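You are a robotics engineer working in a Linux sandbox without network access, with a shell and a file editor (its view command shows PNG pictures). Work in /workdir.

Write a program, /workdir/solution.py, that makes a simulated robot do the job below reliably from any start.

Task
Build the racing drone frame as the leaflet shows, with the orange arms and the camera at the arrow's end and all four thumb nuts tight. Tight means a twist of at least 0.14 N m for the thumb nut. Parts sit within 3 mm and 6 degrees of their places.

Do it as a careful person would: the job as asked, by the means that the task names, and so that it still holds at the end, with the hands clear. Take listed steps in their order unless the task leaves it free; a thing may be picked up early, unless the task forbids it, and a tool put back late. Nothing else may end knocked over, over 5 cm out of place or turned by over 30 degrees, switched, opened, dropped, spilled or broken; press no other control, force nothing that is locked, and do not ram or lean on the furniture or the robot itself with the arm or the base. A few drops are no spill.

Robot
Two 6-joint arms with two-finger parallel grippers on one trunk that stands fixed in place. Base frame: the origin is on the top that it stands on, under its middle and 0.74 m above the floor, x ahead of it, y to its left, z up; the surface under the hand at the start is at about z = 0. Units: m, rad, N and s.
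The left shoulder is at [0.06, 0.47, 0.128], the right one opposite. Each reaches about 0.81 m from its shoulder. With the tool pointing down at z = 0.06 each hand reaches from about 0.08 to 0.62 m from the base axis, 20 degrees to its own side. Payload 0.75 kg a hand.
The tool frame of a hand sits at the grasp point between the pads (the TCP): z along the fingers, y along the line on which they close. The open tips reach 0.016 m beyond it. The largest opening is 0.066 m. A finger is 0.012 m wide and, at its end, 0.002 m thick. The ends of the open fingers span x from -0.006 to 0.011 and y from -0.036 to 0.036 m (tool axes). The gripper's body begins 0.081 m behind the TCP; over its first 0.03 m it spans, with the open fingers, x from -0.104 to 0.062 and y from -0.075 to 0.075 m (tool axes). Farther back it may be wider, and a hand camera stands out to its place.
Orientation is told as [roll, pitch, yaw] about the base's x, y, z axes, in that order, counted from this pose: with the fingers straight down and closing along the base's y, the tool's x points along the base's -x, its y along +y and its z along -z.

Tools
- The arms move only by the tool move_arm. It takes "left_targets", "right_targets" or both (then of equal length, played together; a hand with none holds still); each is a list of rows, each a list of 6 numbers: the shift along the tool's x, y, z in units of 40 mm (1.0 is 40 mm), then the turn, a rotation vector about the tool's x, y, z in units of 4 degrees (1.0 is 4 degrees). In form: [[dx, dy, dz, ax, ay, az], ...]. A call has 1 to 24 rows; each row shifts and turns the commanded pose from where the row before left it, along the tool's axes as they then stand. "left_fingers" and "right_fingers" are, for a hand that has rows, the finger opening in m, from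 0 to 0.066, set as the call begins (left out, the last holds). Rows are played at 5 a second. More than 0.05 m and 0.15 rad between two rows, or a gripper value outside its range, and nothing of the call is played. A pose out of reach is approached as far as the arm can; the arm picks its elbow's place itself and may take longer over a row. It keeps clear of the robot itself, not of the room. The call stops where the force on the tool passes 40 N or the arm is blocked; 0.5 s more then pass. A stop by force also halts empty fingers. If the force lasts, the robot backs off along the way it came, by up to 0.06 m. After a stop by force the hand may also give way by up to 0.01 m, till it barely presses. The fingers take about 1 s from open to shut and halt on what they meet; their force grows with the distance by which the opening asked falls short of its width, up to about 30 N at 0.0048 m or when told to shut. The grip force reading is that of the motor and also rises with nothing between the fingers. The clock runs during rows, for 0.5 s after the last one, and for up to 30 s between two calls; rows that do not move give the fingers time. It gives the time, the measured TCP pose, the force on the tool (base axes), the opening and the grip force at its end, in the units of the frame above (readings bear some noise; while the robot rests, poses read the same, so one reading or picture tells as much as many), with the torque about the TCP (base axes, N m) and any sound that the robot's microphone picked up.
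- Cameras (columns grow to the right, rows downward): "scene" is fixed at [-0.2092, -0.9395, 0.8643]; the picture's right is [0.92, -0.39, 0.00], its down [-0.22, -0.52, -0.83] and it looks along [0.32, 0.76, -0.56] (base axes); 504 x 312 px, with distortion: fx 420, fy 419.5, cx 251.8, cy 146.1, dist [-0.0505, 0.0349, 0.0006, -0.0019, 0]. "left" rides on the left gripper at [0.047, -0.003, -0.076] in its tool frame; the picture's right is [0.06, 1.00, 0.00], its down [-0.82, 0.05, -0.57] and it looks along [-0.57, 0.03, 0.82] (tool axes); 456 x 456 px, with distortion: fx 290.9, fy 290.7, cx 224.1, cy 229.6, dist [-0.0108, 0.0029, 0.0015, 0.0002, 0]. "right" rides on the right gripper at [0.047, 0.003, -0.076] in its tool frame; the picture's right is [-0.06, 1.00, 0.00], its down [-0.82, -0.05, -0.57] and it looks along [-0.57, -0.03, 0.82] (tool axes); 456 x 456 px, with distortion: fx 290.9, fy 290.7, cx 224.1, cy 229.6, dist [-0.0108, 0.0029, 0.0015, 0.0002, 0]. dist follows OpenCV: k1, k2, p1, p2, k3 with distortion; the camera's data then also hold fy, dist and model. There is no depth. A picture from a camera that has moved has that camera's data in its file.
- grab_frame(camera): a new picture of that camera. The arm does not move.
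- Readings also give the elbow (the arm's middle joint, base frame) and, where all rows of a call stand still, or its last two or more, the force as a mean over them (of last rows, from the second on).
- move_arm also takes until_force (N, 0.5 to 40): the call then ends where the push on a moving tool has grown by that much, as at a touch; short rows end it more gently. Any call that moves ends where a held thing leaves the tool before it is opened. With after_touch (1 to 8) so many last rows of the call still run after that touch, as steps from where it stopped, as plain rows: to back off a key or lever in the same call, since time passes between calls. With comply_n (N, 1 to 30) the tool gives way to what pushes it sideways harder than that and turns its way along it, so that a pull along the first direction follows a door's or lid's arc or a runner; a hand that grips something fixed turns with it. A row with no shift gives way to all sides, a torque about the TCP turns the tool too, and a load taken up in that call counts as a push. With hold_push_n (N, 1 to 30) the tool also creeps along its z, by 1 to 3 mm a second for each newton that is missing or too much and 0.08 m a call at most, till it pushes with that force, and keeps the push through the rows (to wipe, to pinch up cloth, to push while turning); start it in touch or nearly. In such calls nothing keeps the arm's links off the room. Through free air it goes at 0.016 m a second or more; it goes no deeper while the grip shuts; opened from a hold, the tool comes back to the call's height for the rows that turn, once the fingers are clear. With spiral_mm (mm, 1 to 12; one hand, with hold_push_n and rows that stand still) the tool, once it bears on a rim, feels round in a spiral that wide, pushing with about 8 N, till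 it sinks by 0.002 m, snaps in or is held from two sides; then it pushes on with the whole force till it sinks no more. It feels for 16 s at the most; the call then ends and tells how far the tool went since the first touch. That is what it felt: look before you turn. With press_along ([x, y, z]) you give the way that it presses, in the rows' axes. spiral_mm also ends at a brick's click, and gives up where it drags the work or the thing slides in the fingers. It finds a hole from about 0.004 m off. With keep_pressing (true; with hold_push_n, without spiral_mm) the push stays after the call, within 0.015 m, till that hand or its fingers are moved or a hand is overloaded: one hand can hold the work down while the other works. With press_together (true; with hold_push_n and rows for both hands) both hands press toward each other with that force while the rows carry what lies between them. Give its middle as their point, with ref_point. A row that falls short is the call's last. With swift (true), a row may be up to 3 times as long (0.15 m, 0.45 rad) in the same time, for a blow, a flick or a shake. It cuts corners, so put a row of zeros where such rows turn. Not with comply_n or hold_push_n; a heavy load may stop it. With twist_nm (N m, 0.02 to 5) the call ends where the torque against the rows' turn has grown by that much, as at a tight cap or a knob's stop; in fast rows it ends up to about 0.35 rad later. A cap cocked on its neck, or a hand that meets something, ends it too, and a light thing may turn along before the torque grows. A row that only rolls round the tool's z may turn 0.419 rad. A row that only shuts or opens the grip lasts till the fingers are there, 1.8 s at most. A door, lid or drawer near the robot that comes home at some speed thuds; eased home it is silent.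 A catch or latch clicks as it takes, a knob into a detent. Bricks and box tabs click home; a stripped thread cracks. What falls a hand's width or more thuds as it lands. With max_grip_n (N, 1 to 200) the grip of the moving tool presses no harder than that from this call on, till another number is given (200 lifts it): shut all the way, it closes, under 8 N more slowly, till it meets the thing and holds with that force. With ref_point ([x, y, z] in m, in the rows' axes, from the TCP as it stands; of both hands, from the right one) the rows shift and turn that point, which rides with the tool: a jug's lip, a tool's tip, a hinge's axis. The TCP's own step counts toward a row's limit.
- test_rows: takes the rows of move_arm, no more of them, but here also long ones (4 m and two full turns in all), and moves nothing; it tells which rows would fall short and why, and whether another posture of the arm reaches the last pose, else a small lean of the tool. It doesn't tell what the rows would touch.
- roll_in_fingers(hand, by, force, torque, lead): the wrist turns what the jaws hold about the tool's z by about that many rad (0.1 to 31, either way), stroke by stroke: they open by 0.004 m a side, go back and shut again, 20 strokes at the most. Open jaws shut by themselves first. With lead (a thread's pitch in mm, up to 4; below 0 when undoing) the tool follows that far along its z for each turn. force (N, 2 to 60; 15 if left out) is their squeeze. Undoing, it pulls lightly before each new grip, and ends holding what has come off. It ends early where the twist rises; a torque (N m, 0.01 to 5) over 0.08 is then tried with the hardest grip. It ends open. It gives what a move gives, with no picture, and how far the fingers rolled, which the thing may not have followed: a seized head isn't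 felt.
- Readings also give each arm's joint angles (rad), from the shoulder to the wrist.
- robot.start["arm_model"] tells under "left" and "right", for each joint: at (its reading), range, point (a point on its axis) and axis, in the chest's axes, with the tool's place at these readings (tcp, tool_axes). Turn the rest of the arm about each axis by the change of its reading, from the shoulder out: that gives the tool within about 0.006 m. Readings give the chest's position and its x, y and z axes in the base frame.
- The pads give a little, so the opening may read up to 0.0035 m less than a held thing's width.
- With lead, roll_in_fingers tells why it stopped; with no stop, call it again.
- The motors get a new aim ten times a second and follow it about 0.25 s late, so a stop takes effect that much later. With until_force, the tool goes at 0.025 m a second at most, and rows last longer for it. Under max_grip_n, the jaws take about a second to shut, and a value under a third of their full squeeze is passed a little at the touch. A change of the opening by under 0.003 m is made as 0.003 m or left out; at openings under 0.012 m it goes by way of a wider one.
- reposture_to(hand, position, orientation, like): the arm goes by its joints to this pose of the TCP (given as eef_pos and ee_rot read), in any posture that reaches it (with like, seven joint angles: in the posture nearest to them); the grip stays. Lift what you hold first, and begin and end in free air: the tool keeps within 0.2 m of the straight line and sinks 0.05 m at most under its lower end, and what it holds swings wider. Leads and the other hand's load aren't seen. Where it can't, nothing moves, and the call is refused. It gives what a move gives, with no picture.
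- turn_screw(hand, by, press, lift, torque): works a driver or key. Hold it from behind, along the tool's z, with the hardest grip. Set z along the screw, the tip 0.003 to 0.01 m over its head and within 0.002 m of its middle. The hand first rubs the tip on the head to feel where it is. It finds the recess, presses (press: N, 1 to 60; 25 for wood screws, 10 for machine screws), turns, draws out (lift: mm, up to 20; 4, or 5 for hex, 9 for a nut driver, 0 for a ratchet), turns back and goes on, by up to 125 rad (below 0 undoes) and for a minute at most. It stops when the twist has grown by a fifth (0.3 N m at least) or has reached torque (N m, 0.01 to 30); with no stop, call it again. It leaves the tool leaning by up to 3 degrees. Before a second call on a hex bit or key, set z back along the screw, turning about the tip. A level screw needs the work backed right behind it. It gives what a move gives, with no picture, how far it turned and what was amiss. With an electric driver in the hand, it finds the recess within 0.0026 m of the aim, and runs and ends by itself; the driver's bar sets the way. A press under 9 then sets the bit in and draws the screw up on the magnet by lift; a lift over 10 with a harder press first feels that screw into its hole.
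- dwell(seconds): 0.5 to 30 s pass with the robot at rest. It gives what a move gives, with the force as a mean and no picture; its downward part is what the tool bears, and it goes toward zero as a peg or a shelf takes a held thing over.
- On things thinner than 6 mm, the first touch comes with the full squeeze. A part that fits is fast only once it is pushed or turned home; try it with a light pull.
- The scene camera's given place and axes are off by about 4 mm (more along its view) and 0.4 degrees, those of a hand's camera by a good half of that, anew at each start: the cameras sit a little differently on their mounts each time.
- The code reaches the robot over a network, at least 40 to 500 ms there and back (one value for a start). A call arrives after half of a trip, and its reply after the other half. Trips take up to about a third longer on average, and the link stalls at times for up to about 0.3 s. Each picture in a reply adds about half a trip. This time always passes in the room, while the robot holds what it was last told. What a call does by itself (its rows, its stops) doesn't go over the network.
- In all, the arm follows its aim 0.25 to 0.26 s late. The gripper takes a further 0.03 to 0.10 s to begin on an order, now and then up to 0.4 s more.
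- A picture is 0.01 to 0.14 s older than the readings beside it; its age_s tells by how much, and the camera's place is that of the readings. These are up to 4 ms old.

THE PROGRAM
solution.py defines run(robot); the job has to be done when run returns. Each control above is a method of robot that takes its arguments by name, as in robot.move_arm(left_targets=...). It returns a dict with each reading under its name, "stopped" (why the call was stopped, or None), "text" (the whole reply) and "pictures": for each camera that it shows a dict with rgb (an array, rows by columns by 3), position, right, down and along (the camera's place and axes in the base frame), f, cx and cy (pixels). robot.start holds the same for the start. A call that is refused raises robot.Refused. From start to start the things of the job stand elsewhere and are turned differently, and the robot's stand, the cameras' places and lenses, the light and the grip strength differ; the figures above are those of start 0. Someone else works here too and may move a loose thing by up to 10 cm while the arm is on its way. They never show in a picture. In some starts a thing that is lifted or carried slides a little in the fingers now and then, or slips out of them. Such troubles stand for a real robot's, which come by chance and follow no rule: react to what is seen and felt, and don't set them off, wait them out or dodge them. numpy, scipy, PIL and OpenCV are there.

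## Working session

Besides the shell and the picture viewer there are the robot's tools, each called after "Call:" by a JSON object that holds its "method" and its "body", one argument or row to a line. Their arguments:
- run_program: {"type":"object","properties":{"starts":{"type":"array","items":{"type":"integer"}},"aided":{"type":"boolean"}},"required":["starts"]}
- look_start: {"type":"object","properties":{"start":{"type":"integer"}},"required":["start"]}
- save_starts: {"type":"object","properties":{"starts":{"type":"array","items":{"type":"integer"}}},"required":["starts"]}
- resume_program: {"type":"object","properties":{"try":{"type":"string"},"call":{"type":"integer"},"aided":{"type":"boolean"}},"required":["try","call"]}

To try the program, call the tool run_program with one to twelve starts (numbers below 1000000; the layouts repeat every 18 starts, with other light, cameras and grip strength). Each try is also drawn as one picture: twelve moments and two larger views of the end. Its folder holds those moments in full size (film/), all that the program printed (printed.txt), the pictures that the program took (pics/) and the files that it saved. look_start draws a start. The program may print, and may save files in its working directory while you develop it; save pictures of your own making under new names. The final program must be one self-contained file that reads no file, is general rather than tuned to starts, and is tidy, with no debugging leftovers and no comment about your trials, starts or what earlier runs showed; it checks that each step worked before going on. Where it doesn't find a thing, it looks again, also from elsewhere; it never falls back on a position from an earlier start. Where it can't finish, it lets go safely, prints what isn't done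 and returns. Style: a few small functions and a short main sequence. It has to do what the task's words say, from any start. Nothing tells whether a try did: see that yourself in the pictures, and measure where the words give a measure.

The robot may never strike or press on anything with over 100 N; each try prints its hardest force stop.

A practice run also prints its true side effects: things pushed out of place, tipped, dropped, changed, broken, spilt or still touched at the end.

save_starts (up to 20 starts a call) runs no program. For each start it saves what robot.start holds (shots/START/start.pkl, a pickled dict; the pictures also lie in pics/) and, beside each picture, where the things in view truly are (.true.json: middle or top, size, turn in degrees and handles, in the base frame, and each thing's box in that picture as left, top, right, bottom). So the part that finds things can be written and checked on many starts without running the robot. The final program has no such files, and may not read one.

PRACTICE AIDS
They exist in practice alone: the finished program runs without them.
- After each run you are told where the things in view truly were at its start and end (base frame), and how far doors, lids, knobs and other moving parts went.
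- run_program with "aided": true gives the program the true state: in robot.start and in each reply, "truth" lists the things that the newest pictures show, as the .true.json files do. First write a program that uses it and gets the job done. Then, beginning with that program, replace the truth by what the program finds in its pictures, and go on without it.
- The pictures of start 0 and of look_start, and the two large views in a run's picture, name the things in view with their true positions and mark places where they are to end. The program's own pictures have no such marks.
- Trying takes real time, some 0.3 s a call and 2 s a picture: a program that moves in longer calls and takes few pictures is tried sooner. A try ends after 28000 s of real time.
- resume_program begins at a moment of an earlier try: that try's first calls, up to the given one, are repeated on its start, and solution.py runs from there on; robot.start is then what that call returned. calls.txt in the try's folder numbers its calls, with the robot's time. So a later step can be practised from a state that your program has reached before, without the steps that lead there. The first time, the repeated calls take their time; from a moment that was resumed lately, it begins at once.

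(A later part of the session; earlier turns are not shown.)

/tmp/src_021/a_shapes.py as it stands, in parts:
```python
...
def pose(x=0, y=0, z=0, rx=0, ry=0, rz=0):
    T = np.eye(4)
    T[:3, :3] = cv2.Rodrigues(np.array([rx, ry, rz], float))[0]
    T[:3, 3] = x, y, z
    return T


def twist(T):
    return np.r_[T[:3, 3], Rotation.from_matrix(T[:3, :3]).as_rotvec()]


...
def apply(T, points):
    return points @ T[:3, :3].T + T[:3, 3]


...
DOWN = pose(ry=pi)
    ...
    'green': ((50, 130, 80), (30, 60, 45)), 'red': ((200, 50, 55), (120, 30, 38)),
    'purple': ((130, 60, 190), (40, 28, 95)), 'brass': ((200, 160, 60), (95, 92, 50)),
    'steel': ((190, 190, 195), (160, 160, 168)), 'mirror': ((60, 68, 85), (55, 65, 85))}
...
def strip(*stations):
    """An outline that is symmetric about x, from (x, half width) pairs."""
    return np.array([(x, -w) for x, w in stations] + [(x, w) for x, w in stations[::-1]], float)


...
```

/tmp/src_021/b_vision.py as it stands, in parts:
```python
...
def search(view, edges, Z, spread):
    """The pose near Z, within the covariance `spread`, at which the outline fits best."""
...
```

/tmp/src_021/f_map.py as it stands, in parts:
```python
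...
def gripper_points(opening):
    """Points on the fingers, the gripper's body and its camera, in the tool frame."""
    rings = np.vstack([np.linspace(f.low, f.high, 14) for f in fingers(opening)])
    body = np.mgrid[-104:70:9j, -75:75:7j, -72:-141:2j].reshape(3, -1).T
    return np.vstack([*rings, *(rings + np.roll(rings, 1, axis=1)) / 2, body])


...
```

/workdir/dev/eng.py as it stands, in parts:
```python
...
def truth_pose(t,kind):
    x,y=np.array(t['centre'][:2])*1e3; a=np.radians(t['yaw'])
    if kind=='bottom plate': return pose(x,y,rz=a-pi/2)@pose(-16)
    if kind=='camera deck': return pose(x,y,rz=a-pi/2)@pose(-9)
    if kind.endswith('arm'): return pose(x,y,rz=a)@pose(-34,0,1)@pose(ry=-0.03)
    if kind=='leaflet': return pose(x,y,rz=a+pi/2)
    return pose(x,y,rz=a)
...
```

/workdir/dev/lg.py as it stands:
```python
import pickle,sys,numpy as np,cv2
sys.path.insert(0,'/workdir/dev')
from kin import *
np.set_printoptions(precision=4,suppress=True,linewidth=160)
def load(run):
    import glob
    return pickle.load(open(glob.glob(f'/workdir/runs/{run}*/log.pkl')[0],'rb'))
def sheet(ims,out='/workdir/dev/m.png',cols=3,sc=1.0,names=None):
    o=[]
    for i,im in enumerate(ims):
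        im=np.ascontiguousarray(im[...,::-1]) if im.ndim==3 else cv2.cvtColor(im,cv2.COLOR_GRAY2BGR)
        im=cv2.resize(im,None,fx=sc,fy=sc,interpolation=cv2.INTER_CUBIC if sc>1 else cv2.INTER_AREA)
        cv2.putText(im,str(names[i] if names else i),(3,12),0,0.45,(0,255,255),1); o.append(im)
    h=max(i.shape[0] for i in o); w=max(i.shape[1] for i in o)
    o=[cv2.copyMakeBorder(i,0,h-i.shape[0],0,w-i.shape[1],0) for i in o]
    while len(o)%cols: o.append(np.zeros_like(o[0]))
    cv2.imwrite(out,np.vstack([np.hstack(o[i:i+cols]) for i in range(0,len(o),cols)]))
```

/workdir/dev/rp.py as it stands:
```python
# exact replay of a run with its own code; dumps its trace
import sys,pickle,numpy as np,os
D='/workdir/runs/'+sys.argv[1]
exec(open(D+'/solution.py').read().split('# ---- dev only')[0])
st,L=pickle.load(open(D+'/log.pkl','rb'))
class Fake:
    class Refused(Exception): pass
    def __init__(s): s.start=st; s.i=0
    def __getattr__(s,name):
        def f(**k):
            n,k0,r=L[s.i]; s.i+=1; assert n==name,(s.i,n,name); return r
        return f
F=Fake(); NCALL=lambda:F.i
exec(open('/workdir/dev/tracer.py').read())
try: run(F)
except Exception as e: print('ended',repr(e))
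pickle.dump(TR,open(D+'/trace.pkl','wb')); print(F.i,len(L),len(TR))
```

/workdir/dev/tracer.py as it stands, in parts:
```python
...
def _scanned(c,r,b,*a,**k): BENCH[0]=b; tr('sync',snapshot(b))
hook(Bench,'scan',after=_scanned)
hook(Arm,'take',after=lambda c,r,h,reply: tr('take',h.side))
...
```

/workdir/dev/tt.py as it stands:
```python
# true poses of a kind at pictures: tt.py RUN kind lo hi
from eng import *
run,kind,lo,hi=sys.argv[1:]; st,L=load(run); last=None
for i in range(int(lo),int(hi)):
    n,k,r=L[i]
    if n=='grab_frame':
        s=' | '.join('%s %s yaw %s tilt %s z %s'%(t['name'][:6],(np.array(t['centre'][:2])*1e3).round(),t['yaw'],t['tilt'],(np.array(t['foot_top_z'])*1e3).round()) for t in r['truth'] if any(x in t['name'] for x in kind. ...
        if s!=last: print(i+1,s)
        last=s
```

```bash
cd /workdir; for s in 120 110; do echo == $s; awk '/> straighten/{f=1} f' runs/021_start$s/events.txt | grep -v "see \|grip_nut" | cut -c1-110 | head -120 | awk '{printf "%s; ", $0} /free_hands|> tighten|> straighten/{print ""}' | sed 's/  */ /g' | cut -c1-900; done
```

```text
== 120
 749 > straighten 0; 
 749 > grip_motor right 0 0 ; 752 SURPRISE bottom plate#0; 755 settle 2 0.736; 759 SURPRISE bottom plate#0; 759 < swing_of 0 = 0.014; 759 > straighten 1; 
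 759 > grip_motor right 1 0 ; 761 SURPRISE bottom plate#0; 761 SURPRISE thumb nut#14; 764 settle 2 0.810; 768 SURPRISE bottom plate#0; 768 < swing_of 1 = 0.002; 768 > straighten 3; 
 768 > grip_motor left 3 0 ; 772 SURPRISE bottom plate#0; 777 settle 4 1.025; 781 SURPRISE bottom plate#0; 781 < swing_of 3 = 0.000; 781 > tighten 0 True; 
 781 > grip_motor left 2 0.060 ; 788 settle 4 0.346; 789 > screw_down right thumb nut#14; 801 < idle_torque = 0.013; 808 settle 3 1.441; 816 < firm_stroke right thumb nut#14 -0.945 0.013 = 0.055; 821 settle 2 0.797; 829 < firm_stroke right thumb nut#14 -0.945 0.013 = 0.047; 834 settle 2 1.542; 842 < firm_stroke right thumb nut#14 -0.945 0.013 = 0.099; 846 settle 1 1.423; 854 < firm_stroke right thumb nut#14 -0.945 0.013 = 0.227; 858 settle 1 1.376; 866 < firm_stroke right thumb nut#14 -0.945 0.013 = 0.236; 871 > straighten 2; 
 871 > grip_motor left 2 0 ; 877 settle 1 0.657; 881 SURPRISE bottom plate#0; 881 < swing_of 2 = 0.030; 881 > grip_motor left 2 0 ; 885 settle 1 0.800; 889 < swing_of 2 = 0.000; 889 > tighten 2; 
 889 < swing_of 0 = -0.005; 889 > grip_motor right 0 -0.005 ; 892 SURPRISE orange arm#1; 892 SURPRISE bottom plate#0; 897 settle 4 0.540; 898 > screw_down left thumb nut#13; 909 < idle_torque = 0.016; 917 settle 4 1.335; 925 < firm_stroke left thumb nut#13 -0.293 0.016 = 0.039; 928 SURPRISE bottom plate#0; 929 settle 1 0.853; 937 < firm_stroke left thumb nut#13 -0.293 0.016 = 0.057; 942 settle 2 0.772; 950 < firm_stroke left thumb nut#13 -0.293 0.016 = 0.115; 954 settle 1 0.870; 962 < firm_stroke left thumb nut#13 -0.293 0.016 = 0.257; 966 settle 1 1.032; 974 < firm_stroke left thumb nut#13 -0.293 0.016 = 0.185; 979 SURPRISE bottom plate#0; 979 > tighten 1; 
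 979 < swing_of 3 = -0.002; 979 > grip_motor left 3 -0.002 ; 985 settle 2 1.251; 986 > screw_down right thumb nut#12; 997 < idle_torque = 0.017; 1003 settle 2 0.566; 1011 < firm_stroke right thumb nut#12 0.770 0.017 = 0.039; 1015 settle 1 0.720; 1023 < firm_stroke right thumb nut#12 0.770 0.017 = 0.052; 1028 settle 2 0.692; 1036 < firm_stroke right thumb nut#12 0.770 0.017 = 0.070; 1040 settle 1 0.602; 1048 < firm_stroke right thumb nut#12 0.770 0.017 = 0.238; 1052 settle 1 0.608; 1060 < firm_stroke right thumb nut#12 0.770 0.017 = 0.205; 1065 > tighten 3; 
1065 < swing_of 1 = -0.020; 1065 > grip_motor right 1 -0.020 ; 1074 settle 4 25.980; 1074 ! grip_motor the fingers do not get around the motor; 1074 ! tighten the fingers do not get around the motor; 1074 > free_hands ; 
1076 > tighten 3; 
1076 < swing_of 1 = -0.019; 1076 > grip_motor right 1 -0.019 ; 1083 settle 4 24.939; 1083 ! grip_motor the fingers do not get around the motor; 1083 ! tighten the fingers do not get around the motor; 1083 > free_hands ; 
1085 > tighten 3; 
1085 < swing_of 1 = -0.018; 1085 > grip_motor right 1 -0.018 ; 1087 SURPRISE white arm#4; 1092 settle 4 25.694; 1092 ! grip_motor the fingers do not get around the motor; 1092 ! tighten the fingers do not get around the motor; 1092 > free_hands ; 
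1094 > tighten 3; 
1094 < swing_of 1 = -0.017; 1094 > grip_motor right 1 -0.017 ; 1101 settle 4 22.820; 1101 ! grip_motor the fingers do not get around the motor; 1101 ! tighten the fingers do not get around the motor; 1101 > free_hands ; 
1103 > tighten 3; 
1103 < swing_of 1 = -0.018; 1103 > grip_motor right 1 -0.018 ; 1110 settle 4 21.752; 1110 ! grip_motor the fingers do not get around the motor; 1110 ! tighten the fingers do not get around the motor; 1110 > free_hands ; 
1112 > tighten 3; 
1112 < swing_of 1 = -0.018; 1112 > grip_motor right 1 -0.018 ; 1119 settle 4 20.768; 1119 ! grip_motor the fingers do not get around the motor; 1119 ! tighten the fingers do not get around the motor; 
== 110
 765 > straighten 0; 
 765 > grip_motor right 0 0 ; 767 SURPRISE bottom plate#0; 769 settle 1 1.580; 773 SURPRISE bottom plate#0; 773 < swing_of 0 = 0.016; 773 > straighten 1; 
 773 > grip_motor left 1 0 ; 776 SURPRISE bottom plate#0; 778 settle 1 0.525; 782 SURPRISE bottom plate#0; 782 < swing_of 1 = 0.012; 782 > straighten 3; 
 782 > grip_motor right 3 0 ; 785 SURPRISE bottom plate#0; 788 settle 2 1.109; 792 SURPRISE bottom plate#0; 792 < swing_of 3 = 0.029; 792 > grip_motor right 3 0 ; 794 SURPRISE white arm#3; 799 settle 4 0.702; 803 < swing_of 3 = 0.022; 803 > tighten 0 True; 
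 803 > grip_motor left 2 0.060 ; 810 settle 3 1.048; 811 > screw_down right thumb nut#12; 822 < idle_torque = 0.004; 825 SURPRISE white arm#3; 828 settle 2 1.543; 836 < firm_stroke right thumb nut#12 0.832 0.004 = 0.044; 841 settle 2 0.945; 849 < firm_stroke right thumb nut#12 0.832 0.004 = 0.059; 852 SURPRISE bottom plate#0; 854 settle 2 1.392; 862 < firm_stroke right thumb nut#12 0.832 0.004 = 0.110; 867 settle 2 0.776; 872 < firm_stroke right thumb nut#12 0.832 0.004 = 0.250; 879 settle 4 1.207; 887 < firm_stroke right thumb nut#12 0.832 0.004 = 0.245; 892 > straighten 2; 
 892 > grip_motor left 2 0 ; 898 settle 1 0.755; 902 SURPRISE bottom plate#0; 902 < swing_of 2 = 0.013; 902 > tighten 2; 
 902 < swing_of 0 = -0.007; 902 > grip_motor right 0 -0.007 ; 912 settle 4 31.492; 912 ! grip_motor the fingers do not get around the motor; 912 ! tighten the fingers do not get around the motor; 912 > free_hands ; 
 914 > tighten 2; 
 914 < swing_of 0 = -0.005; 914 > grip_motor right 0 -0.005 ; 921 settle 4 11.975; 921 ! grip_motor the fingers do not get around the motor; 921 ! tighten the fingers do not get around the motor; 921 > free_hands ; 
 923 > tighten 2; 
 923 < swing_of 0 = -0.005; 923 > grip_motor right 0 -0.005 ; 925 SURPRISE orange arm#2; 930 settle 4 11.939; 930 ! grip_motor the fingers do not get around the motor; 930 ! tighten the fingers do not get around the motor; 930 > free_hands ; 
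 932 > tighten 2; 
 932 < swing_of 0 = 0.018; 932 > grip_motor right 0 0.018 ; 939 settle 4 9.977; 939 ! grip_motor the fingers do not get around the motor; 939 ! tighten the fingers do not get around the motor; 939 > free_hands ; 
 941 > tighten 2; 
 941 < swing_of 0 = 0.021; 941 > grip_motor right 0 0.021 ; 948 settle 4 6.688; 948 ! grip_motor the fingers do not get around the motor; 948 ! tighten the fingers do not get around the motor; 948 > free_hands ; 
 950 > tighten 2; 
 950 < swing_of 0 = 0.019; 950 > grip_motor right 0 0.019 ; 957 settle 4 10.159; 957 ! grip_motor the fingers do not get around the motor; 957 ! tighten the fingers do not get around the motor; 957 > free_hands ; 
 959 > tighten 2; 
 959 < swing_of 0 = 0.015; 959 > grip_motor right 0 0.015 ; 966 settle 4 10.902; 966 ! grip_motor the fingers do not get around the motor; 966 ! tighten the fingers do not get around the motor; 966 > free_hands ; 
 968 > tighten 2; 
 968 < swing_of 0 = 0.014; 968 > grip_motor right 0 0.014 ; 975 settle 4 7.938; 975 ! grip_motor the fingers do not get around the motor; 975 ! tighten the fingers do not get around the motor; 975 > free_hands ; 
```

View /workdir/runs/021_start120/film.png

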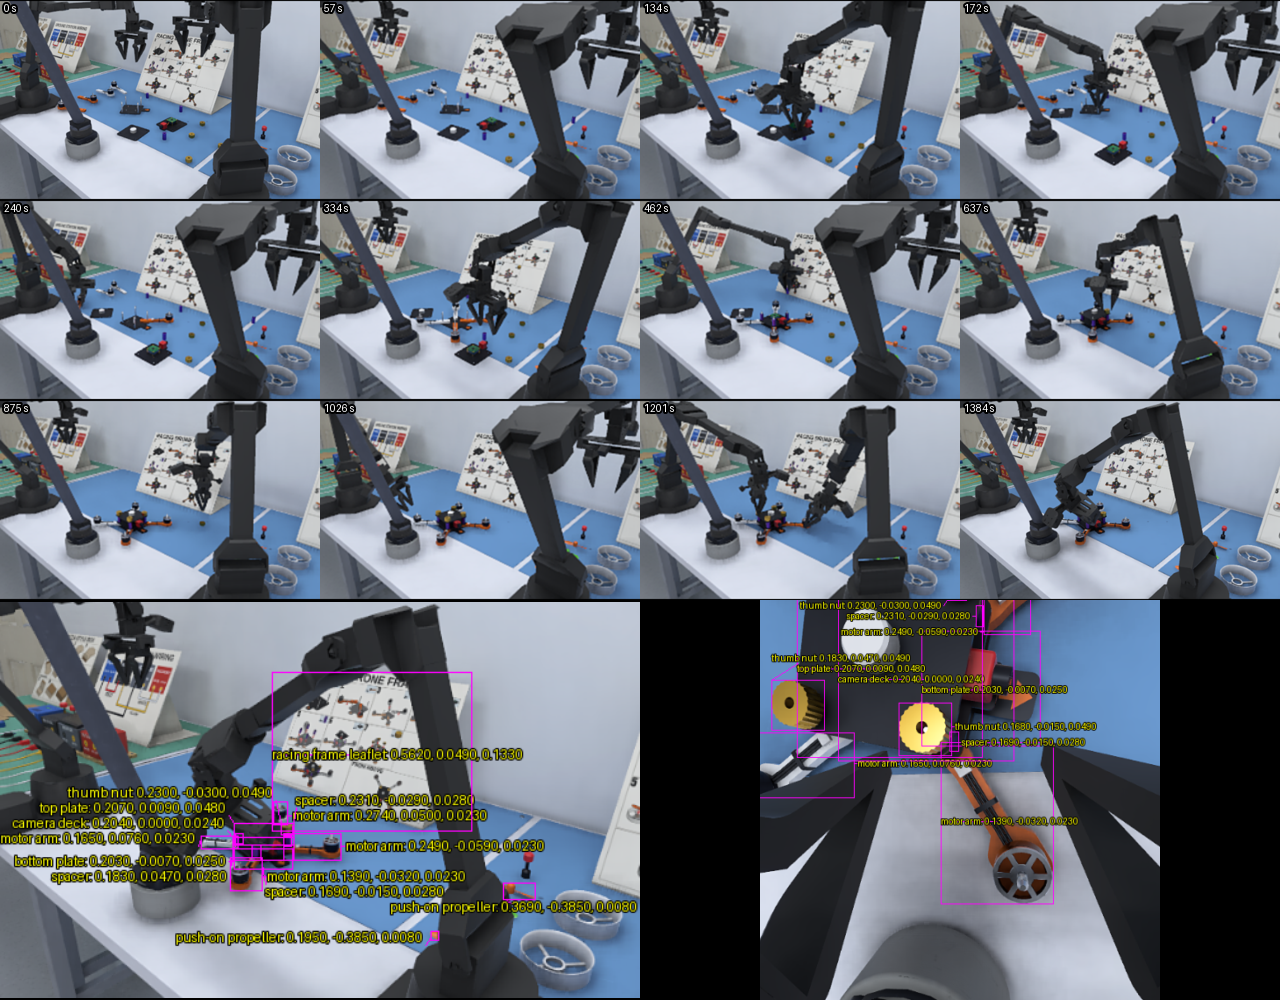

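```bash
cd /workdir/dev; export OMP_NUM_THREADS=1 OPENBLAS_NUM_THREADS=1; cat > /tmp/f1.py <<'E'
import sys,re; sys.path.insert(0,'/workdir/dev')
from eng import *
def rp(rep,side):
    return pose(*1000*np.array(rep[side+'_eef_pos']),*Rotation.from_euler('xyz',rep[side+'_ee_rot']).as_rotvec())@DOWN
for s in (120,110,114,118,115,111,119):
    run='021_start%d'%s; st,L=load(run); E=open(f'/workdir/runs/{run}/events.txt').read().split('\n'); seen=0
    for i,l in enumerate(E):
        m=re.match(r'\s*(\d+) > grip_motor\s+(\w+) (\d) (\S+)',l)
        if m and ('tighten' in E[i-1] or 'tighten' in E[i-2]):
            side=m[2]; e=next(x for x in E[i+1:] if 'settle' in x or '!' in x); n=int(e.split()[0]); rep=next(x[2] for x in L[n-1::-1] if x[0]=='move_arm'); T=rp(rep,side)
            P=apply(T,gripper_points(50)); bad='!' in e or float(e.split()[-1])>5
            seen+=bad
            if seen>2: continue
            w=T[:3,3]-200*T[:3,2]; q=np.array(rep[side+'_joint angles'])
            print(s,side[0],m[3],'tcp',T[:3,3].round(0),'wrist',w.round(0),'minr %.0f'%norm(P[:,:2],axis=1).min(),'q',np.delete(q,2).round(1).tolist(),' '.join(e.split()[1:])[:24], '|',rep['text'].split('\n')[0][:170] if bad and seen==1 else '')
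E
python /tmp/f1.py; python -c "
from eng import *
st,L=load('021_start120'); print(np.round(st['arm_model']['right']['range'],2).tolist())"
```

```text
120 l 2 tcp [129. 116.  19.] wrist [ 68. 190. 195.] minr 95 q [1.5, 0.1, 2.3, -0.8, 0.4, -1.9] settle 4 0.346 | 
120 r 0 tcp [ 275. -102.   17.] wrist [ 324. -181.  194.] minr 230 q [0.8, 0.4, 1.9, 0.6, 0.8, 1.4] settle 4 0.540 | 
120 l 3 tcp [318.  80.  18.] wrist [399. 129. 195.] minr 286 q [0.8, 0.6, 1.5, 0.5, 1.2, 1.1] settle 2 1.251 | 
120 r 1 tcp [ 77. -62.  42.] wrist [  -6. -113.  216.] minr 16 q [1.8, 0.2, 2.0, -0.7, 0.8, -1.5] settle 4 25.980 | time: 1327.0
120 r 1 tcp [ 88. -62.  43.] wrist [   5. -112.  218.] minr 23 q [1.7, 0.2, 2.0, -0.7, 0.8, -1.5] settle 4 24.939 | 
110 l 2 tcp [334.  68.  24.] wrist [425. 110. 198.] minr 305 q [0.8, 0.7, 1.3, 0.5, 1.4, 1.1] settle 3 1.048 | 
110 r 0 tcp [ 88. -72.  46.] wrist [  -4. -109.  219.] minr 23 q [1.7, 0.2, 2.0, -0.7, 0.9, -1.4] settle 4 31.492 | time: 1183.2
110 r 0 tcp [110. -71.  19.] wrist [  21. -107.  194.] minr 33 q [1.7, 0.3, 2.0, -0.7, 0.8, -1.4] settle 4 11.975 | 
114 l 2 tcp [120. 110.  24.] wrist [ 75. 196. 199.] minr 86 q [1.5, 0.1, 2.4, -0.7, 0.3, -2.1] settle 2 0.465 | 
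114 r 0 tcp [ 254. -121.   30.] wrist [ 299. -213.  201.] minr 219 q [0.8, 0.2, 2.1, 0.8, 0.8, 1.6] settle 3 0.602 | 
114 l 3 tcp [320.  45.  26.] wrist [405.  95. 200.] minr 285 q [0.8, 0.7, 1.3, 0.5, 1.3, 1.0] settle 3 1.220 | 
114 r 1 tcp [ 80. -95.  83.] wrist [  -4. -108.  265.] minr 31 q [1.7, 0.2, 1.9, -0.5, 1.1, -1.4] settle 4 69.598 | time: 1409.2
114 r 1 tcp [ 78. -76.  48.] wrist [ -2. -99. 230.] minr 18 q [1.7, 0.2, 1.9, -0.5, 1.0, -1.3] settle 4 28.177 | 
118 r 2 tcp [ 87. -63.  89.] wrist [ -1. -97. 265.] minr 16 q [1.7, 0.2, 1.9, -0.6, 1.0, -1.5] settle 4 71.261 | time: 1398.6
118 r 2 tcp [ 72. -72.  66.] wrist [ -12. -106.  244.] minr 18 q [1.8, 0.2, 1.9, -0.6, 1.0, -1.5] settle 4 46.407 | 
115 l 2 tcp [166. 127.  22.] wrist [102. 196. 199.] minr 133 q [1.4, 0.1, 2.4, -0.7, 0.4, -1.9] settle 2 0.680 | 
115 r 0 tcp [336. -83.  15.] wrist [ 400. -145.  194.] minr 285 q [0.8, 0.6, 1.5, 0.5, 1.1, 1.3] settle 1 1.683 | 
115 r 3 tcp [295. -15.  58.] wrist [359.  46. 237.] minr 221 q [1.0, 1.2, 0.2, 0.2, 2.2, 0.4] settle 4 138.007 | time: 1371.7
115 r 3 tcp [293. -15.  54.] wrist [359.  46. 233.] minr 221 q [1.0, 1.2, 0.3, 0.2, 2.1, 0.4] settle 4 136.119 | 
111 r 2 tcp [ 271. -142.   23.] wrist [ 313. -223.  201.] minr 242 q [0.8, 0.3, 2.1, 0.7, 0.8, 1.4] settle 1 1.344 | 
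111 l 0 tcp [162. 104.  17.] wrist [129. 199. 190.] minr 123 q [1.3, 0.1, 2.4, -0.2, 0.2, -2.7] ! grip_motor stopped in  | time: 1486.9
111 l 0 tcp [166. 101.  17.] wrist [129. 194. 190.] minr 124 q [1.3, 0.1, 2.3, -0.3, 0.2, -2.6] ! grip_motor stopped in  | 
119 r 2 tcp [ 170. -100.   15.] wrist [ 122. -144.  204.] minr 111 q [1.4, 0.2, 2.1, -0.4, 0.6, -2.2] settle 1 1.216 | 
119 l 0 tcp [357.  83.  24.] wrist [432. 146. 199.] minr 315 q [0.7, 0.6, 1.4, 0.5, 1.2, 1.2] settle 2 1.077 | 
119 l 3 tcp [171. 107.  22.] wrist [107. 180. 197.] minr 124 q [1.4, 0.1, 2.3, -0.7, 0.4, -1.9] settle 4 0.930 | 
119 r 1 tcp [ 330. -110.   27.] wrist [ 393. -185.  202.] minr 288 q [0.7, 0.5, 1.7, 0.6, 1.1, 1.4] settle 1 0.702 | 
[[-3.05, 3.05], [-1.82, 1.22], [0.0, 0.0], [0.03, 3.11], [-3.05, 3.05], [-1.83, 2.2], [-3.05, 3.05]]
```

```bash
cd /workdir/dev; export OMP_NUM_THREADS=1 OPENBLAS_NUM_THREADS=1; cat > fr.py <<'E'
# true frame pose at the start of each main step: fr.py RUN...
from eng import *
import re
for run in sys.argv[1:]:
    st,L=load(run); E=open(glob.glob(f'/workdir/runs/{run}*/events.txt')[0]).read().split('\n'); F={}; last=None
    for i,(n,k,r) in enumerate(L):
        for t in r.get('truth',[]) if n=='grab_frame' else []:
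            if t['name']=='bottom plate': last=truth_pose(t,'bottom plate')
        F[i+1]=last
    out=[]; prev=None; name=None
    for l in E+['%d > straighten end'%len(L)]:
        m=re.match(r'\s*(\d+) > (fit_part|run_down|straighten|tighten|screw_down)\s+(\w+)',l)
        if m:
            T=F[int(m[1])]
            if prev is not None:
                d=(T-prev)[:2,3]; a=np.degrees(twist(inv(prev)@T)[5])
                if norm(d)>2.5 or abs(a)>2: out.append('%s@%s(%+.0f %+.0f %+.0f°)'%(name,n0,*d,a))
            else: out.append('site %s'%twist(T)[[0,1,5]].round(1).tolist())
            prev=T; name=m[2][:3]+':'+m[3][:3]; n0=m[1]
    print(run,' '.join(out),'end',twist(T)[[0,1,5]].round(1).tolist())
E
python fr.py 021_start{120,110,114,118,115,111,119}
```

```text
021_start120 site [224.0, 13.0, -1.6] fit:ora@81(+3 -2 -1°) fit:ora@113(-2 -1 +3°) fit:spa@323(-0 +2 -3°) run:thu@453(+1 -1 -4°) run:thu@535(-6 +1 -1°) run:thu@613(-11 -4 +1°) run:thu@697(-4 +1 -6°) end [206.6, 8.6, -1.8]
021_start110 site [231.0, 0.3, -3.1] run:thu@465(-3 -1 -5°) run:thu@545(-6 +2 -1°) run:thu@627(-7 +4 -5°) run:thu@712(-0 -6 -7°) tig:2@923(+3 +2 +2°) end [222.2, -0.9, 2.8]
021_start114 site [206.3, -2.0, -1.6] fit:spa@278(-2 -1 +2°) run:thu@463(+4 -3 -9°) run:thu@543(-8 -3 -2°) run:thu@623(-8 +4 -1°) run:thu@712(-1 -0 -4°) scr:rig@816(-0 -1 -2°) str:2@906(+2 -0 -2°) tig:3@1136(+3 -8 -15°) tig:3@1151(-2 -3 -5°) tig:3@1160(-1 +1 +3°) end [196.1, -12.6, -2.3]
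021_start118 site [197.0, 0.3, -0.0] fit:spa@357(-3 +1 +0°) fit:spa@421(-2 -2 +2°) run:thu@577(+1 +3 -3°) run:thu@665(+2 +2 -12°) run:thu@746(-2 -3 -8°) run:thu@849(-9 +1 -2°) end [186.3, 3.3, -0.4]
021_start115 site [251.9, 14.5, -1.3] fit:whi@153(+2 -2 -3°) run:thu@425(+1 +0 -3°) fit:thu@510(-3 -6 -1°) run:thu@554(-1 +1 -3°) run:thu@635(-2 +3 -6°) run:thu@720(+3 +9 -6°) tig:1@1039(+2 +1 +3°) tig:1@1048(+3 +10 +2°) scr:rig@1056(-1 +11 -8°) tig:1@1079(+1 +22 -5°) end [257.9, 69.5, -1.8]
021_start111 site [219.7, -20.0, 1.6] run:thu@559(+2 +5 -8°) run:thu@643(-4 -1 -4°) run:thu@725(+2 +3 -1°) fit:thu@834(-4 -5 -0°) run:thu@878(-8 -5 -7°) end [210.3, -22.9, 1.2]
021_start119 site [274.5, -5.1, 0.3] run:thu@445(-6 +0 -5°) fit:thu@496(-2 -4 +0°) run:thu@528(-1 -2 -4°) run:thu@610(-5 -3 -5°) fit:thu@708(-9 +9 +0°) run:thu@762(-2 +5 -5°) scr:lef@854(+3 +1 -2°) str:2@934(+0 +2 -2°) scr:rig@1050(-1 -2 -2°) end [251.2, 1.2, -0.1]
```

```bash
cd /workdir; for s in 110 119 111 115; do echo == $s; grep -n "is not down on its seat" runs/021_start$s/events.txt | cut -d: -f1 | while read l; do sed -n "$((l-17)),$((l+6))p" runs/021_start$s/events.txt | grep -v "see . bottom" | sed 's/  */ /g; s/thumb nut/nut/g' | cut -c1-135 | grep -v "> thread_on\|free_hands\|> fit_part"; echo; done; done | head -90
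```

```text
== 110
 403 settle 3 0.337
 406 see r nut#13 0.941 moved 0.7 -0.3 0.1|-10 -10 33
 406 > mount plan(nut#13 right at (212.4 -269.2 26.4|0.01 -0.03 1.93) grasp (0.0 0.0 20.5|0.00 3.14 0.00) goal (211.5 -34.0 43.1|-0.00 
 408 see r nut#13 0.912 moved 0.1 0.2 0.0|11 5 25
 410 see r nut#13 0.845 moved 0.0 0.0 0.1|2 -7 -11
 413 see r nut#13 0.776 moved -0.0 0.1 0.1|6 -0 10
 416 see r nut#13 0.718 moved -0.0 0.0 0.1|3 -1 -5
 416 < thread_on right nut#13 (32.0 32.0 43.0|-0.00 0.00 0.79) = True
 416 > let_go right nut#13 bottom plate#0 (32.0 32.0 47.4|-0.00 0.00 0.79) [1. 0.6 1. 0.02 0.03 0.03]
 419 SURPRISE nut#13
 419 see r nut#13 1.000 moved 4.4 -1.5 -1.7|-94 -255 35
 419 ! fit_part the nut is not down on its seat
 419 > park [nut#13]
 419 > pick plan(nut#13 right at (207.3 -35.8 45.8|-0.35 -0.01 -2.33) grasp (-4.5 0.0 19.7|0.00 2.79 0.00) goal (245.0 -100.0 0.0|0.00 
 422 SURPRISE nut#13
 422 see r nut#13 0.987 moved 2.8 0.0 3.5|-19 -251 58

== 119
 692 settle 3 0.874
 695 see r nut#13 0.887 moved 0.4 -0.0 -1.1|-3 2 -14
 695 > mount plan(nut#13 right at (273.2 -122.7 23.5|-0.01 -0.01 3.11) grasp (0.0 0.0 20.5|0.00 3.14 0.00) goal (235.7 22.3 42.0|-0.00 
 697 see r nut#13 0.729 moved 0.1 0.1 -0.5|4 3 -5
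 699 see r nut#13 0.778 moved 0.1 -0.0 -0.2|-1 -3 -10
 702 see r nut#13 0.776 moved 0.1 -0.0 -0.2|-1 -1 6
 705 see r nut#13 0.752 moved 0.1 0.0 -0.1|2 -1 2
 705 < thread_on right nut#13 (-32.0 32.0 43.0|0.00 -0.00 2.36) = True
 705 > let_go right nut#13 bottom plate#0 (-32.0 32.0 47.4|0.00 -0.00 2.36) [1. 0.6 1. 0.02 0.03 0.03]
 708 SURPRISE nut#13
 708 see r nut#13 0.962 moved 5.2 0.3 -3.3|21 -303 17
 708 ! fit_part the nut is not down on its seat
 708 > park [nut#13]
 708 > pick plan(nut#13 left at (231.4 26.2 43.0|0.37 -0.13 2.40) grasp (4.5 0.0 19.7|-0.00 -2.79 -0.00) goal (270.0 100.0 0.0|0.00 0.0
 713 see l nut#13 0.948 moved -0.6 0.2 1.7|6 2 17
 715 see l nut#13 0.973 moved 0.1 -0.2 -0.1|-9 2 -20

== 111
 498 settle 4 1.286
 501 see r nut#13 0.950 moved 0.4 0.0 -0.5|9 -8 5
 501 > mount plan(nut#13 right at (345.8 -148.2 23.1|0.00 -0.01 -1.10) grasp (0.0 0.0 20.5|0.00 3.14 0.00) goal (189.7 16.1 43.3|-0.00 
 504 see r nut#13 0.684 moved -0.2 0.1 0.2|3 2 -19
 506 see r nut#13 0.823 moved -0.1 0.0 0.1|3 -1 -18
 509 see r nut#13 0.765 moved -0.0 0.0 0.1|3 -2 -18
 512 see r nut#13 0.842 moved 0.0 0.0 0.1|3 1 21
 512 < thread_on right nut#13 (32.0 32.0 43.0|0.00 0.00 0.79) = True
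 512 > let_go right nut#13 bottom plate#0 (32.0 32.0 47.4|0.00 0.00 0.79) [1. 0.6 1. 0.02 0.03 0.03]
 515 SURPRISE nut#13
 515 see r nut#13 0.930 moved 4.5 -1.1 -1.0|-91 -284 62
 515 ! fit_part the nut is not down on its seat
 515 > park [nut#13]
 515 > pick plan(nut#13 left at (187.4 20.0 46.8|0.29 -0.26 2.39) grasp (-4.5 0.0 19.7|0.00 2.79 0.00) goal (195.0 125.0 0.0|0.00 0.00 
 519 SURPRISE nut#13
 519 see l nut#13 0.985 moved 2.5 0.4 3.5|38 -291 -180

 806 see r nut#12 0.961 moved 1.2 1.1 -0.1|1 -1 27
 808 see r nut#12 0.937 moved -0.2 -0.8 -0.9|-1 2 39
 813 settle 4 2.326
 816 see r nut#12 0.898 moved 0.0 -0.0 -0.8|-1 1 36
 816 > mount plan(nut#12 right at (373.0 -24.0 22.2|-0.00 0.00 0.45) grasp (0.0 0.0 20.5|0.00 3.14 0.00) goal (182.4 -32.5 42.4|0.01 0.
 819 see r nut#12 0.834 moved 0.0 0.0 -0.0|-0 -8 22
 821 see r nut#12 0.899 moved 0.1 0.1 -0.1|6 -1 -24
 824 see r nut#12 0.780 moved -0.0 0.0 0.0|2 0 15
 831 see r nut#12 0.787 moved -0.1 0.0 0.0|1 -0 17
 831 < thread_on right nut#12 (-32.0 32.0 43.0|-0.00 0.00 2.36) = True
 831 > let_go right nut#12 bottom plate#0 (-32.0 32.0 47.4|-0.00 0.00 2.36) [1. 0.6 1. 0.02 0.03 0.03]
 834 SURPRISE nut#12
 834 see r nut#12 0.919 moved 4.0 0.1 -2.4|26 -264 -131
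 834 ! fit_part the nut is not down on its seat
 834 > park [nut#12]
 834 > pick plan(nut#12 right at (178.9 -35.2 44.3|-0.33 -0.13 -2.70) grasp (-4.5 0.0 19.7|0.00 2.79 0.00) goal (320.0 -25.0 0.0|0.00 0
 837 SURPRISE nut#12
 837 see r nut#12 0.971 moved 2.3 0.1 4.8|34 -230 -82

== 115
 497 SURPRISE bottom plate#0
 497 see r nut#14 0.980 moved -0.4 -0.0 -0.5|1 -19 -39
 497 > mount plan(nut#14 right at (250.6 -90.3 21.6|0.02 -0.01 2.86) grasp (0.0 0.0 20.5|0.00 3.14 0.00) goal (240.4 -19.0 43.3|-0.02 -
 499 see r nut#14 0.803 moved 0.1 -0.1 -0.3|-5 3 -25
 501 see r nut#14 0.787 moved -0.0 0.0 -0.1|-0 7 -18
 504 see r nut#14 0.753 moved -0.0 -0.0 0.0|-2 -0 -15
 507 see r nut#14 0.748 moved -0.0 0.0 0.3|0 3 9
 507 < thread_on right nut#14 (32.0 -32.0 43.0|0.00 0.00 -1.19) = True
 507 > let_go right nut#14 bottom plate#0 (32.0 -32.0 47.4|0.00 0.00 -1.19) [1. 0.6 1. 0.02 0.03 0.03]
 510 SURPRISE nut#14
 510 see r nut#14 0.952 moved 5.2 0.9 -1.8|57 -302 42
 510 ! fit_part the nut is not down on its seat
 510 > park [nut#14]
 510 > pick plan(nut#14 right at (234.6 -23.1 45.8|-0.37 -0.19 -2.49) grasp (4.5 0.0 19.7|-0.00 -2.79 -0.00) goal (370.0 50.0 0.0|-0.00
 512 see r nut#14 0.959 moved -0.6 0.1 1.6|-1 1 -3
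 514 see r nut#14 0.980 moved 0.1 -0.0 0.2|-5 1 -14
```

```bash
cd /workdir/dev; export OMP_NUM_THREADS=1 OPENBLAS_NUM_THREADS=1; sed -i "s/hook(Bench,'scan',after=_scanned)/hook(Bench,'scan',after=_scanned); hook(Bench,'seek',after=_scanned)/" tracer.py; (for s in 110 111 115 121; do python rp.py 021_start$s | tail -1; done > /tmp/rp0.txt 2>&1 &) ; (for s in 119 118 120 114; do python rp.py 021_start$s | tail -1; done > /tmp/rp1.txt 2>&1 &) ; echo started
```

```text
started
```

```bash
cd /workdir/dev; export OMP_NUM_THREADS=1 OPENBLAS_NUM_THREADS=1; cat > /tmp/n1.py <<'E'
import sys; sys.path.insert(0,'/workdir/dev')
from eng import *
ims=[];names=[]
for s,n in ((110,419),(119,708),(111,515),(111,834),(115,510)):
    st,L=load('021_start%d'%s); idx=[i for i in range(n-5,n+8) if L[i][0]=='grab_frame']
    for i in idx[:3]:
        r=L[i][2]; T=[t for t in r['truth'] if t['name']=='thumb nut' and t['centre'][2]>0.0505]
        print(s,i+1,[((np.array(t['centre'])*1e3).round(1).tolist(),t['tilt']) for t in T])
    r=L[n-1][2]; im=r['pictures']['right']['rgb']; ims.append(im[90:270,140:320]); names.append('%d %d'%(s,n))
sheet(ims,cols=5,sc=1.5,names=names)
E
python /tmp/n1.py
```

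```text
110 416 [([202.0, -32.0, 54.0], 0)]
110 419 [([202.0, -32.0, 54.0], 0)]
110 422 [([202.0, -32.0, 54.0], 0)]
119 705 [([227.0, 18.0, 54.0], 0)]
119 708 [([227.0, 18.0, 54.0], 0)]
119 713 [([227.0, 18.0, 54.0], 0)]
111 512 [([191.0, 12.0, 54.0], 0)]
111 515 [([191.0, 12.0, 54.0], 0)]
111 519 [([191.0, 12.0, 54.0], 0)]
111 831 [([183.0, -38.0, 54.0], 0)]
111 834 [([183.0, -38.0, 54.0], 0)]
111 837 [([183.0, -38.0, 54.0], 0)]
115 507 [([230.0, -22.0, 54.0], 0)]
115 510 [([230.0, -22.0, 54.0], 0)]
115 512 [([230.0, -22.0, 54.0], 0)]
```

View /workdir/dev/m.png

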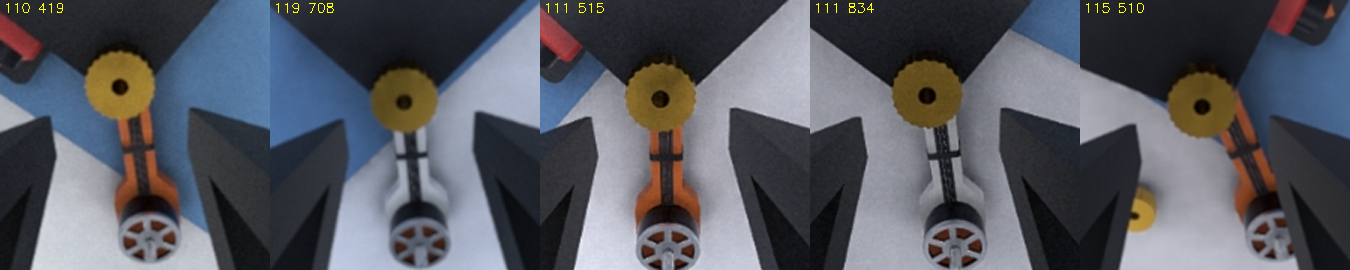

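```bash
cd /workdir; sed -i "s/'brass': ((200, 160, 60), (95, 92, 50))/'brass': ((200, 160, 60), (85, 78, 45))/" src/a_shapes.py; awk '$1>=1035 && $1<=1075' runs/021_start111/events.txt | sed 's/  */ /g' | cut -c1-140 | head -30; cd dev; python - <<'E'
from eng import *
st,L=load('021_start111')
for i in range(1040,1064):
    n,k,r=L[i]
    if n=='move_arm' and 'left_targets' in k: print(i+1,len(k['left_targets']),(np.array(r['left_eef_pos'])*1e3).round(0),np.round(r['left_force'],0),np.delete(r['left_joint angles'],2).round(2),r['left_grip_width'],(r['stopped'] or '')[:30])
E
```

```text
1035 see r white arm#4 0.805 moved -3.4 2.1 4.5|12 7 4
1035 SURPRISE bottom plate#0
1038 settle 2 1.591
1042 see r white arm#4 0.763 moved 0.9 -0.7 4.2|5 7 -49
1042 SURPRISE orange arm#2
1042 SURPRISE bottom plate#0
1042 < swing_of 2 = 0.037
1042 > grip_motor right 2 0 
1044 see r white arm#4 0.845 moved -0.4 0.1 1.1|4 2 6
1044 SURPRISE bottom plate#0
1046 settle 1 1.019
1050 see r white arm#4 0.750 moved -0.5 -0.8 3.5|10 3 -34
1050 SURPRISE bottom plate#0
1050 < swing_of 2 = 0.025
1050 > tighten 2
1050 < swing_of 0 = -0.029
1050 > grip_motor left 0 -0.029 
1054 see l orange arm#1 0.558 moved 1.3 -4.2 -4.3|4 -7 6
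1056 STOP stopped in row 1 (left hand): the force on the tool passed its limit at 40 N (the readings are from after the stop); the commanded
1056 ! grip_motor stopped in row 1 (left hand): the force on the tool passed its limit at 40 N (the readings are from after the stop); the c
1056 ! tighten stopped in row 1 (left hand): the force on the tool passed its limit at 40 N (the readings are from after the stop); the comm
1056 > free_hands 
1058 > tighten 2
1058 < swing_of 0 = -0.029
1058 > grip_motor left 0 -0.029 
1060 see l orange arm#1 0.530 moved 1.4 -0.8 -2.4|-4 -11 3
1062 STOP stopped in row 1 (left hand): the force on the tool passed its limit at 40 N (the readings are from after the stop); the commanded
1062 ! grip_motor stopped in row 1 (left hand): the force on the tool passed its limit at 40 N (the readings are from after the stop); the c
1062 ! tighten stopped in row 1 (left hand): the force on the tool passed its limit at 40 N (the readings are from after the stop); the comm
1062 > free_hands 
1052 24 [192. 250. 157.] [ 2. -0.  6.] [ 1.12 -0.53  2.35 -0.14  1.   -1.85] 0.0502 
1053 14 [150. 133.  67.] [ 1. -1.  6.] [ 1.33 -0.13  2.4  -0.11  0.36 -2.84] 0.0502 
1055 2 [161. 108.  18.] [-6. 17. 11.] [ 1.32  0.09  2.36 -0.22  0.18 -2.73] 0.0502 
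1056 1 [162. 104.  17.] [1. 0. 1.] [ 1.32  0.1   2.35 -0.25  0.17 -2.69] 0.0502 stopped in row 1 (left hand): 
1057 1 [163. 104.  18.] [ 2. -3.  1.] [ 1.32  0.1   2.35 -0.28  0.17 -2.66] 0.0612 
1058 2 [149. 122.  58.] [ 3. -9. -4.] [ 1.35 -0.08  2.39 -0.17  0.3  -2.75] 0.0612 
1059 4 [150. 125.  59.] [ 0. -1.  6.] [ 1.35 -0.09  2.39 -0.17  0.32 -2.75] 0.0502 
1061 2 [164. 104.  17.] [-10.  22.  21.] [ 1.32  0.1   2.34 -0.3   0.2  -2.62] 0.05 
1062 1 [166. 101.  17.] [ 1. -3.  1.] [ 1.32  0.11  2.34 -0.34  0.19 -2.58] 0.0502 stopped in row 1 (left hand): 
1063 1 [163. 100.  17.] [-2.  0. -1.] [ 1.33  0.11  2.34 -0.3   0.19 -2.64] 0.061 
1064 2 [151. 122.  58.] [  2. -10.  -2.] [ 1.34 -0.07  2.38 -0.16  0.32 -2.78] 0.0612 
```

```bash
cd /workdir; tail -60 runs/021_start121/events.txt | grep -v "see \|settle\|let_go" | sed 's/  */ /g' | cut -c1-190 | tail -22; grep -n "does not go down" runs/021_start118/events.txt | head -1 | cut -d: -f1 | while read l; do sed -n "$((l-32)),$((l+30))p" runs/021_start118/events.txt | grep -v "see . bottom" | sed 's/  */ /g' | cut -c1-170; done
```

```text
 367 > pick plan(thumb nut#11 right at (182.1 -119.0 0.1|0.00 -0.00 0.06) grasp (0.0 0.0 20.5|0.00 3.14 0.00) goal (195.0 -100.0 0.0|0.00 0.00 0.00))
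 380 > put right thumb nut#11 (195.0 -100.0 0.0|0.00 0.00 0.00)
 390 SURPRISE bottom plate#0
 390 > park [spacer#9]
 390 > pick plan(thumb nut#11 right at (193.5 -100.6 0.0|0.00 -0.00 -0.01) grasp (0.0 0.0 20.5|0.00 3.14 0.00) goal (195.0 -100.0 0.0|0.00 0.00 0.00))
 402 > put right thumb nut#11 (195.0 -100.0 0.0|0.00 0.00 0.00)
 404 SURPRISE thumb nut#12
 409 SURPRISE thumb nut#12
 409 > park [spacer#9]
 409 > pick plan(thumb nut#11 right at (195.4 -101.1 0.0|0.00 -0.00 -0.02) grasp (0.0 0.0 20.5|0.00 3.14 0.00) goal (195.0 -100.0 0.0|0.00 0.00 0.00))
 413 SURPRISE white arm#3
 413 SURPRISE orange arm#2
 420 > put right thumb nut#11 (195.0 -100.0 0.0|0.00 0.00 0.00)
 422 SURPRISE orange arm#2
 427 > park [spacer#9]
 427 > pick plan(thumb nut#11 right at (194.3 -100.6 0.0|-0.00 0.00 -0.00) grasp (0.0 0.0 20.5|0.00 3.14 0.00) goal (195.0 -100.0 0.0|0.00 0.00 0.00))
 439 > put right thumb nut#11 (195.0 -100.0 0.0|0.00 0.00 0.00)
 446 > park [spacer#9]
 446 > pick plan(thumb nut#11 right at (194.7 -99.4 0.0|-0.00 0.00 0.03) grasp (0.0 0.0 20.5|0.00 3.14 0.00) goal (195.0 -100.0 0.0|0.00 0.00 0.00))
 457 > put right thumb nut#11 (195.0 -100.0 0.0|0.00 0.00 0.00)
 464 ! fit_part no hand can bring the spacer to its seat
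 464 > free_hands 
 372 see l spacer#6 0.847 moved 0.1 -0.0 -0.1|-3 0 -0
 372 > thread_on left spacer#6 (-32.0 -32.0 16.0|-0.00 -0.00 -2.36)
 374 see l spacer#6 0.841 moved -0.0 -0.0 0.0|1 2 -0
 377 see l spacer#6 0.904 moved 0.0 -0.0 -0.1|-1 -0 -0
 382 see l spacer#6 None moved 0.0 0.0 -0.0|0 -0 0
 382 < thread_on left spacer#6 (-32.0 -32.0 16.0|-0.00 -0.00 -2.36) = True
 382 > press_home left spacer#6 (-32.0 -32.0 16.0|-0.00 -0.00 -2.36)
 382 offset spacer#6 [-1.17 -0.11 25.6 0.01 -0. -0.01]
 384 see l spacer#6 None moved -0.0 0.0 0.0|-0 0 0
 389 see l spacer#6 None moved -0.0 -0.0 0.0|0 -0 0
 389 offset spacer#6 [-0.81 0.97 2.43 0. -0.01 -0. ]
 391 see l spacer#6 None moved -0.0 -0.0 0.0|-0 0 -0
 396 see l spacer#6 None moved 0.0 0.0 -0.0|-0 0 0
 396 offset spacer#6 [-0.91 0.88 2.43 0.01 -0.01 -0.01]
 398 see l spacer#6 None moved 0.0 0.0 0.0|-0 -0 -0
 403 see l spacer#6 None moved -0.0 -0.0 0.0|-0 0 -0
 403 offset spacer#6 [-0.93 0.51 2.6 0.01 -0. 0.02]
 405 see l spacer#6 None moved 0.0 0.0 0.0|0 0 -0
 410 see l spacer#6 None moved 0.0 -0.0 0.0|0 -0 -0
 410 offset spacer#6 [-0.71 0.45 2.47 0. -0.01 -0.04]
 410 ! press_home the spacer does not go down to its seat
 410 ! mount the spacer does not go down to its seat
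 410 ! fit_part the spacer does not go down to its seat
 410 > free_hands 
 410 > put left spacer#6 (345.0 0.0 0.0|0.00 0.00 0.00)
 412 see l spacer#6 0.900 moved 0.1 -0.0 0.2|-1 -5 0
 416 > let_go left spacer#6 None (345.0 0.0 0.0|0.00 0.00 0.00) [2.4 2.4 0.2 0. 0. 0.04]
 419 see l spacer#6 0.779 moved 2.2 -0.3 2.3|-7 -5 -6
 421 > fit_part spacer (-32.0 -32.0 16.0|-0.00 -0.00 -2.36)
 421 > pick plan(spacer#6 right at (348.0 -0.4 0.0|-0.00 -0.00 -0.01) grasp (0.0 0.0 27.0|0.00 3.14 0.00) goal (170.1 -37.1 16.3|0.00 -0.00 -2.30))
 425 SURPRISE bottom plate#0
 425 see r spacer#6 0.968 moved 2.1 0.4 0.3|-2 2 2
 427 see r spacer#6 0.985 moved -0.4 -0.2 0.9|-6 4 19
 430 settle 2 0.548
 433 see r spacer#6 1.000 moved 0.1 -0.1 1.3|0 -16 -0
 433 > mount plan(spacer#6 right at (346.6 -0.2 21.1|0.01 0.00 1.97) grasp (0.0 0.0 27.0|0.00 3.14 0.00) goal (167.4 -35.2 16.1|-0.00 0.01 -2.33))
 435 see r spacer#6 0.857 moved -0.3 0.0 0.4|-2 -4 -0
 435 > thread_on right spacer#6 (-32.0 -32.0 16.0|-0.00 0.00 -2.36)
 437 see r spacer#6 0.884 moved -0.2 0.0 0.3|1 1 0
 440 see r spacer#6 None moved 0.0 -0.0 0.0|-0 -0 -0
 444 see r spacer#6 None moved -0.0 0.0 0.0|-0 -0 -0
 444 < thread_on right spacer#6 (-32.0 -32.0 16.0|-0.00 0.00 -2.36) = False
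 444 > thread_on right spacer#6 (-32.0 -32.0 16.0|-0.00 0.00 -2.36)
 446 SURPRISE bottom plate#0
 446 see r spacer#6 0.946 moved -0.2 0.0 0.3|0 0 0
```

```bash
sleep 200; cat /tmp/rp0.txt /tmp/rp1.txt; cd /workdir/dev; export OMP_NUM_THREADS=1 OPENBLAS_NUM_THREADS=1; python tt.py 021_start118 spacer 375 450 | cut -c1-400 | sed 's/spacer//g' | python -c "
import sys,re
for l in sys.stdin:
    print(l.split()[0],[x.strip() for x in l[4:].split('|') if re.search(r'\[1[67]\d\. +-[34]\d',x)])"
```

```text
979 979 1695
1216 1216 2300
377 ['[166. -33.] yaw -158.0 tilt 2 z [49. 74.]']
382 ['[166. -33.] yaw -158.0 tilt 1 z [38. 63.]']
384 ['[166. -34.] yaw -157.0 tilt 2 z [23. 48.]']
389 ['[167. -35.] yaw -157.0 tilt 1 z [16. 40.]']
391 ['[166. -35.] yaw -157.0 tilt 1 z [23. 47.]']
396 ['[167. -37.] yaw -157.0 tilt 1 z [16. 40.]']
398 ['[166. -34.] yaw -156.0 tilt 1 z [18. 42.]']
403 ['[166. -36.] yaw -155.0 tilt 0 z [16. 40.]']
405 ['[165. -35.] yaw -156.0 tilt 1 z [22. 46.]']
410 ['[165. -37.] yaw -158.0 tilt 0 z [16. 40.]']
412 []
419 []
433 []
435 ['[164. -33.] yaw 89.0 tilt 1 z [ 76. 101.]']
437 ['[163. -34.] yaw 90.0 tilt 2 z [66. 91.]']
440 ['[163. -32.] yaw 90.0 tilt 1 z [50. 74.]']
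444 ['[164. -33.] yaw 90.0 tilt 1 z [45. 69.]']
446 ['[163. -35.] yaw 90.0 tilt 1 z [63. 87.]']
449 ['[164. -35.] yaw 91.0 tilt 2 z [52. 76.]']
```

```bash
sleep 330; cat /tmp/rp0.txt /tmp/rp1.txt; cd /workdir/dev; export OMP_NUM_THREADS=1 OPENBLAS_NUM_THREADS=1; python sn.py 021_start111 1035+,1042+,1054,1054+
```

```text
979 979 1695
1101 1101 1837
1216 1216 2300
1018 1018 1682
1141 1141 2102
```

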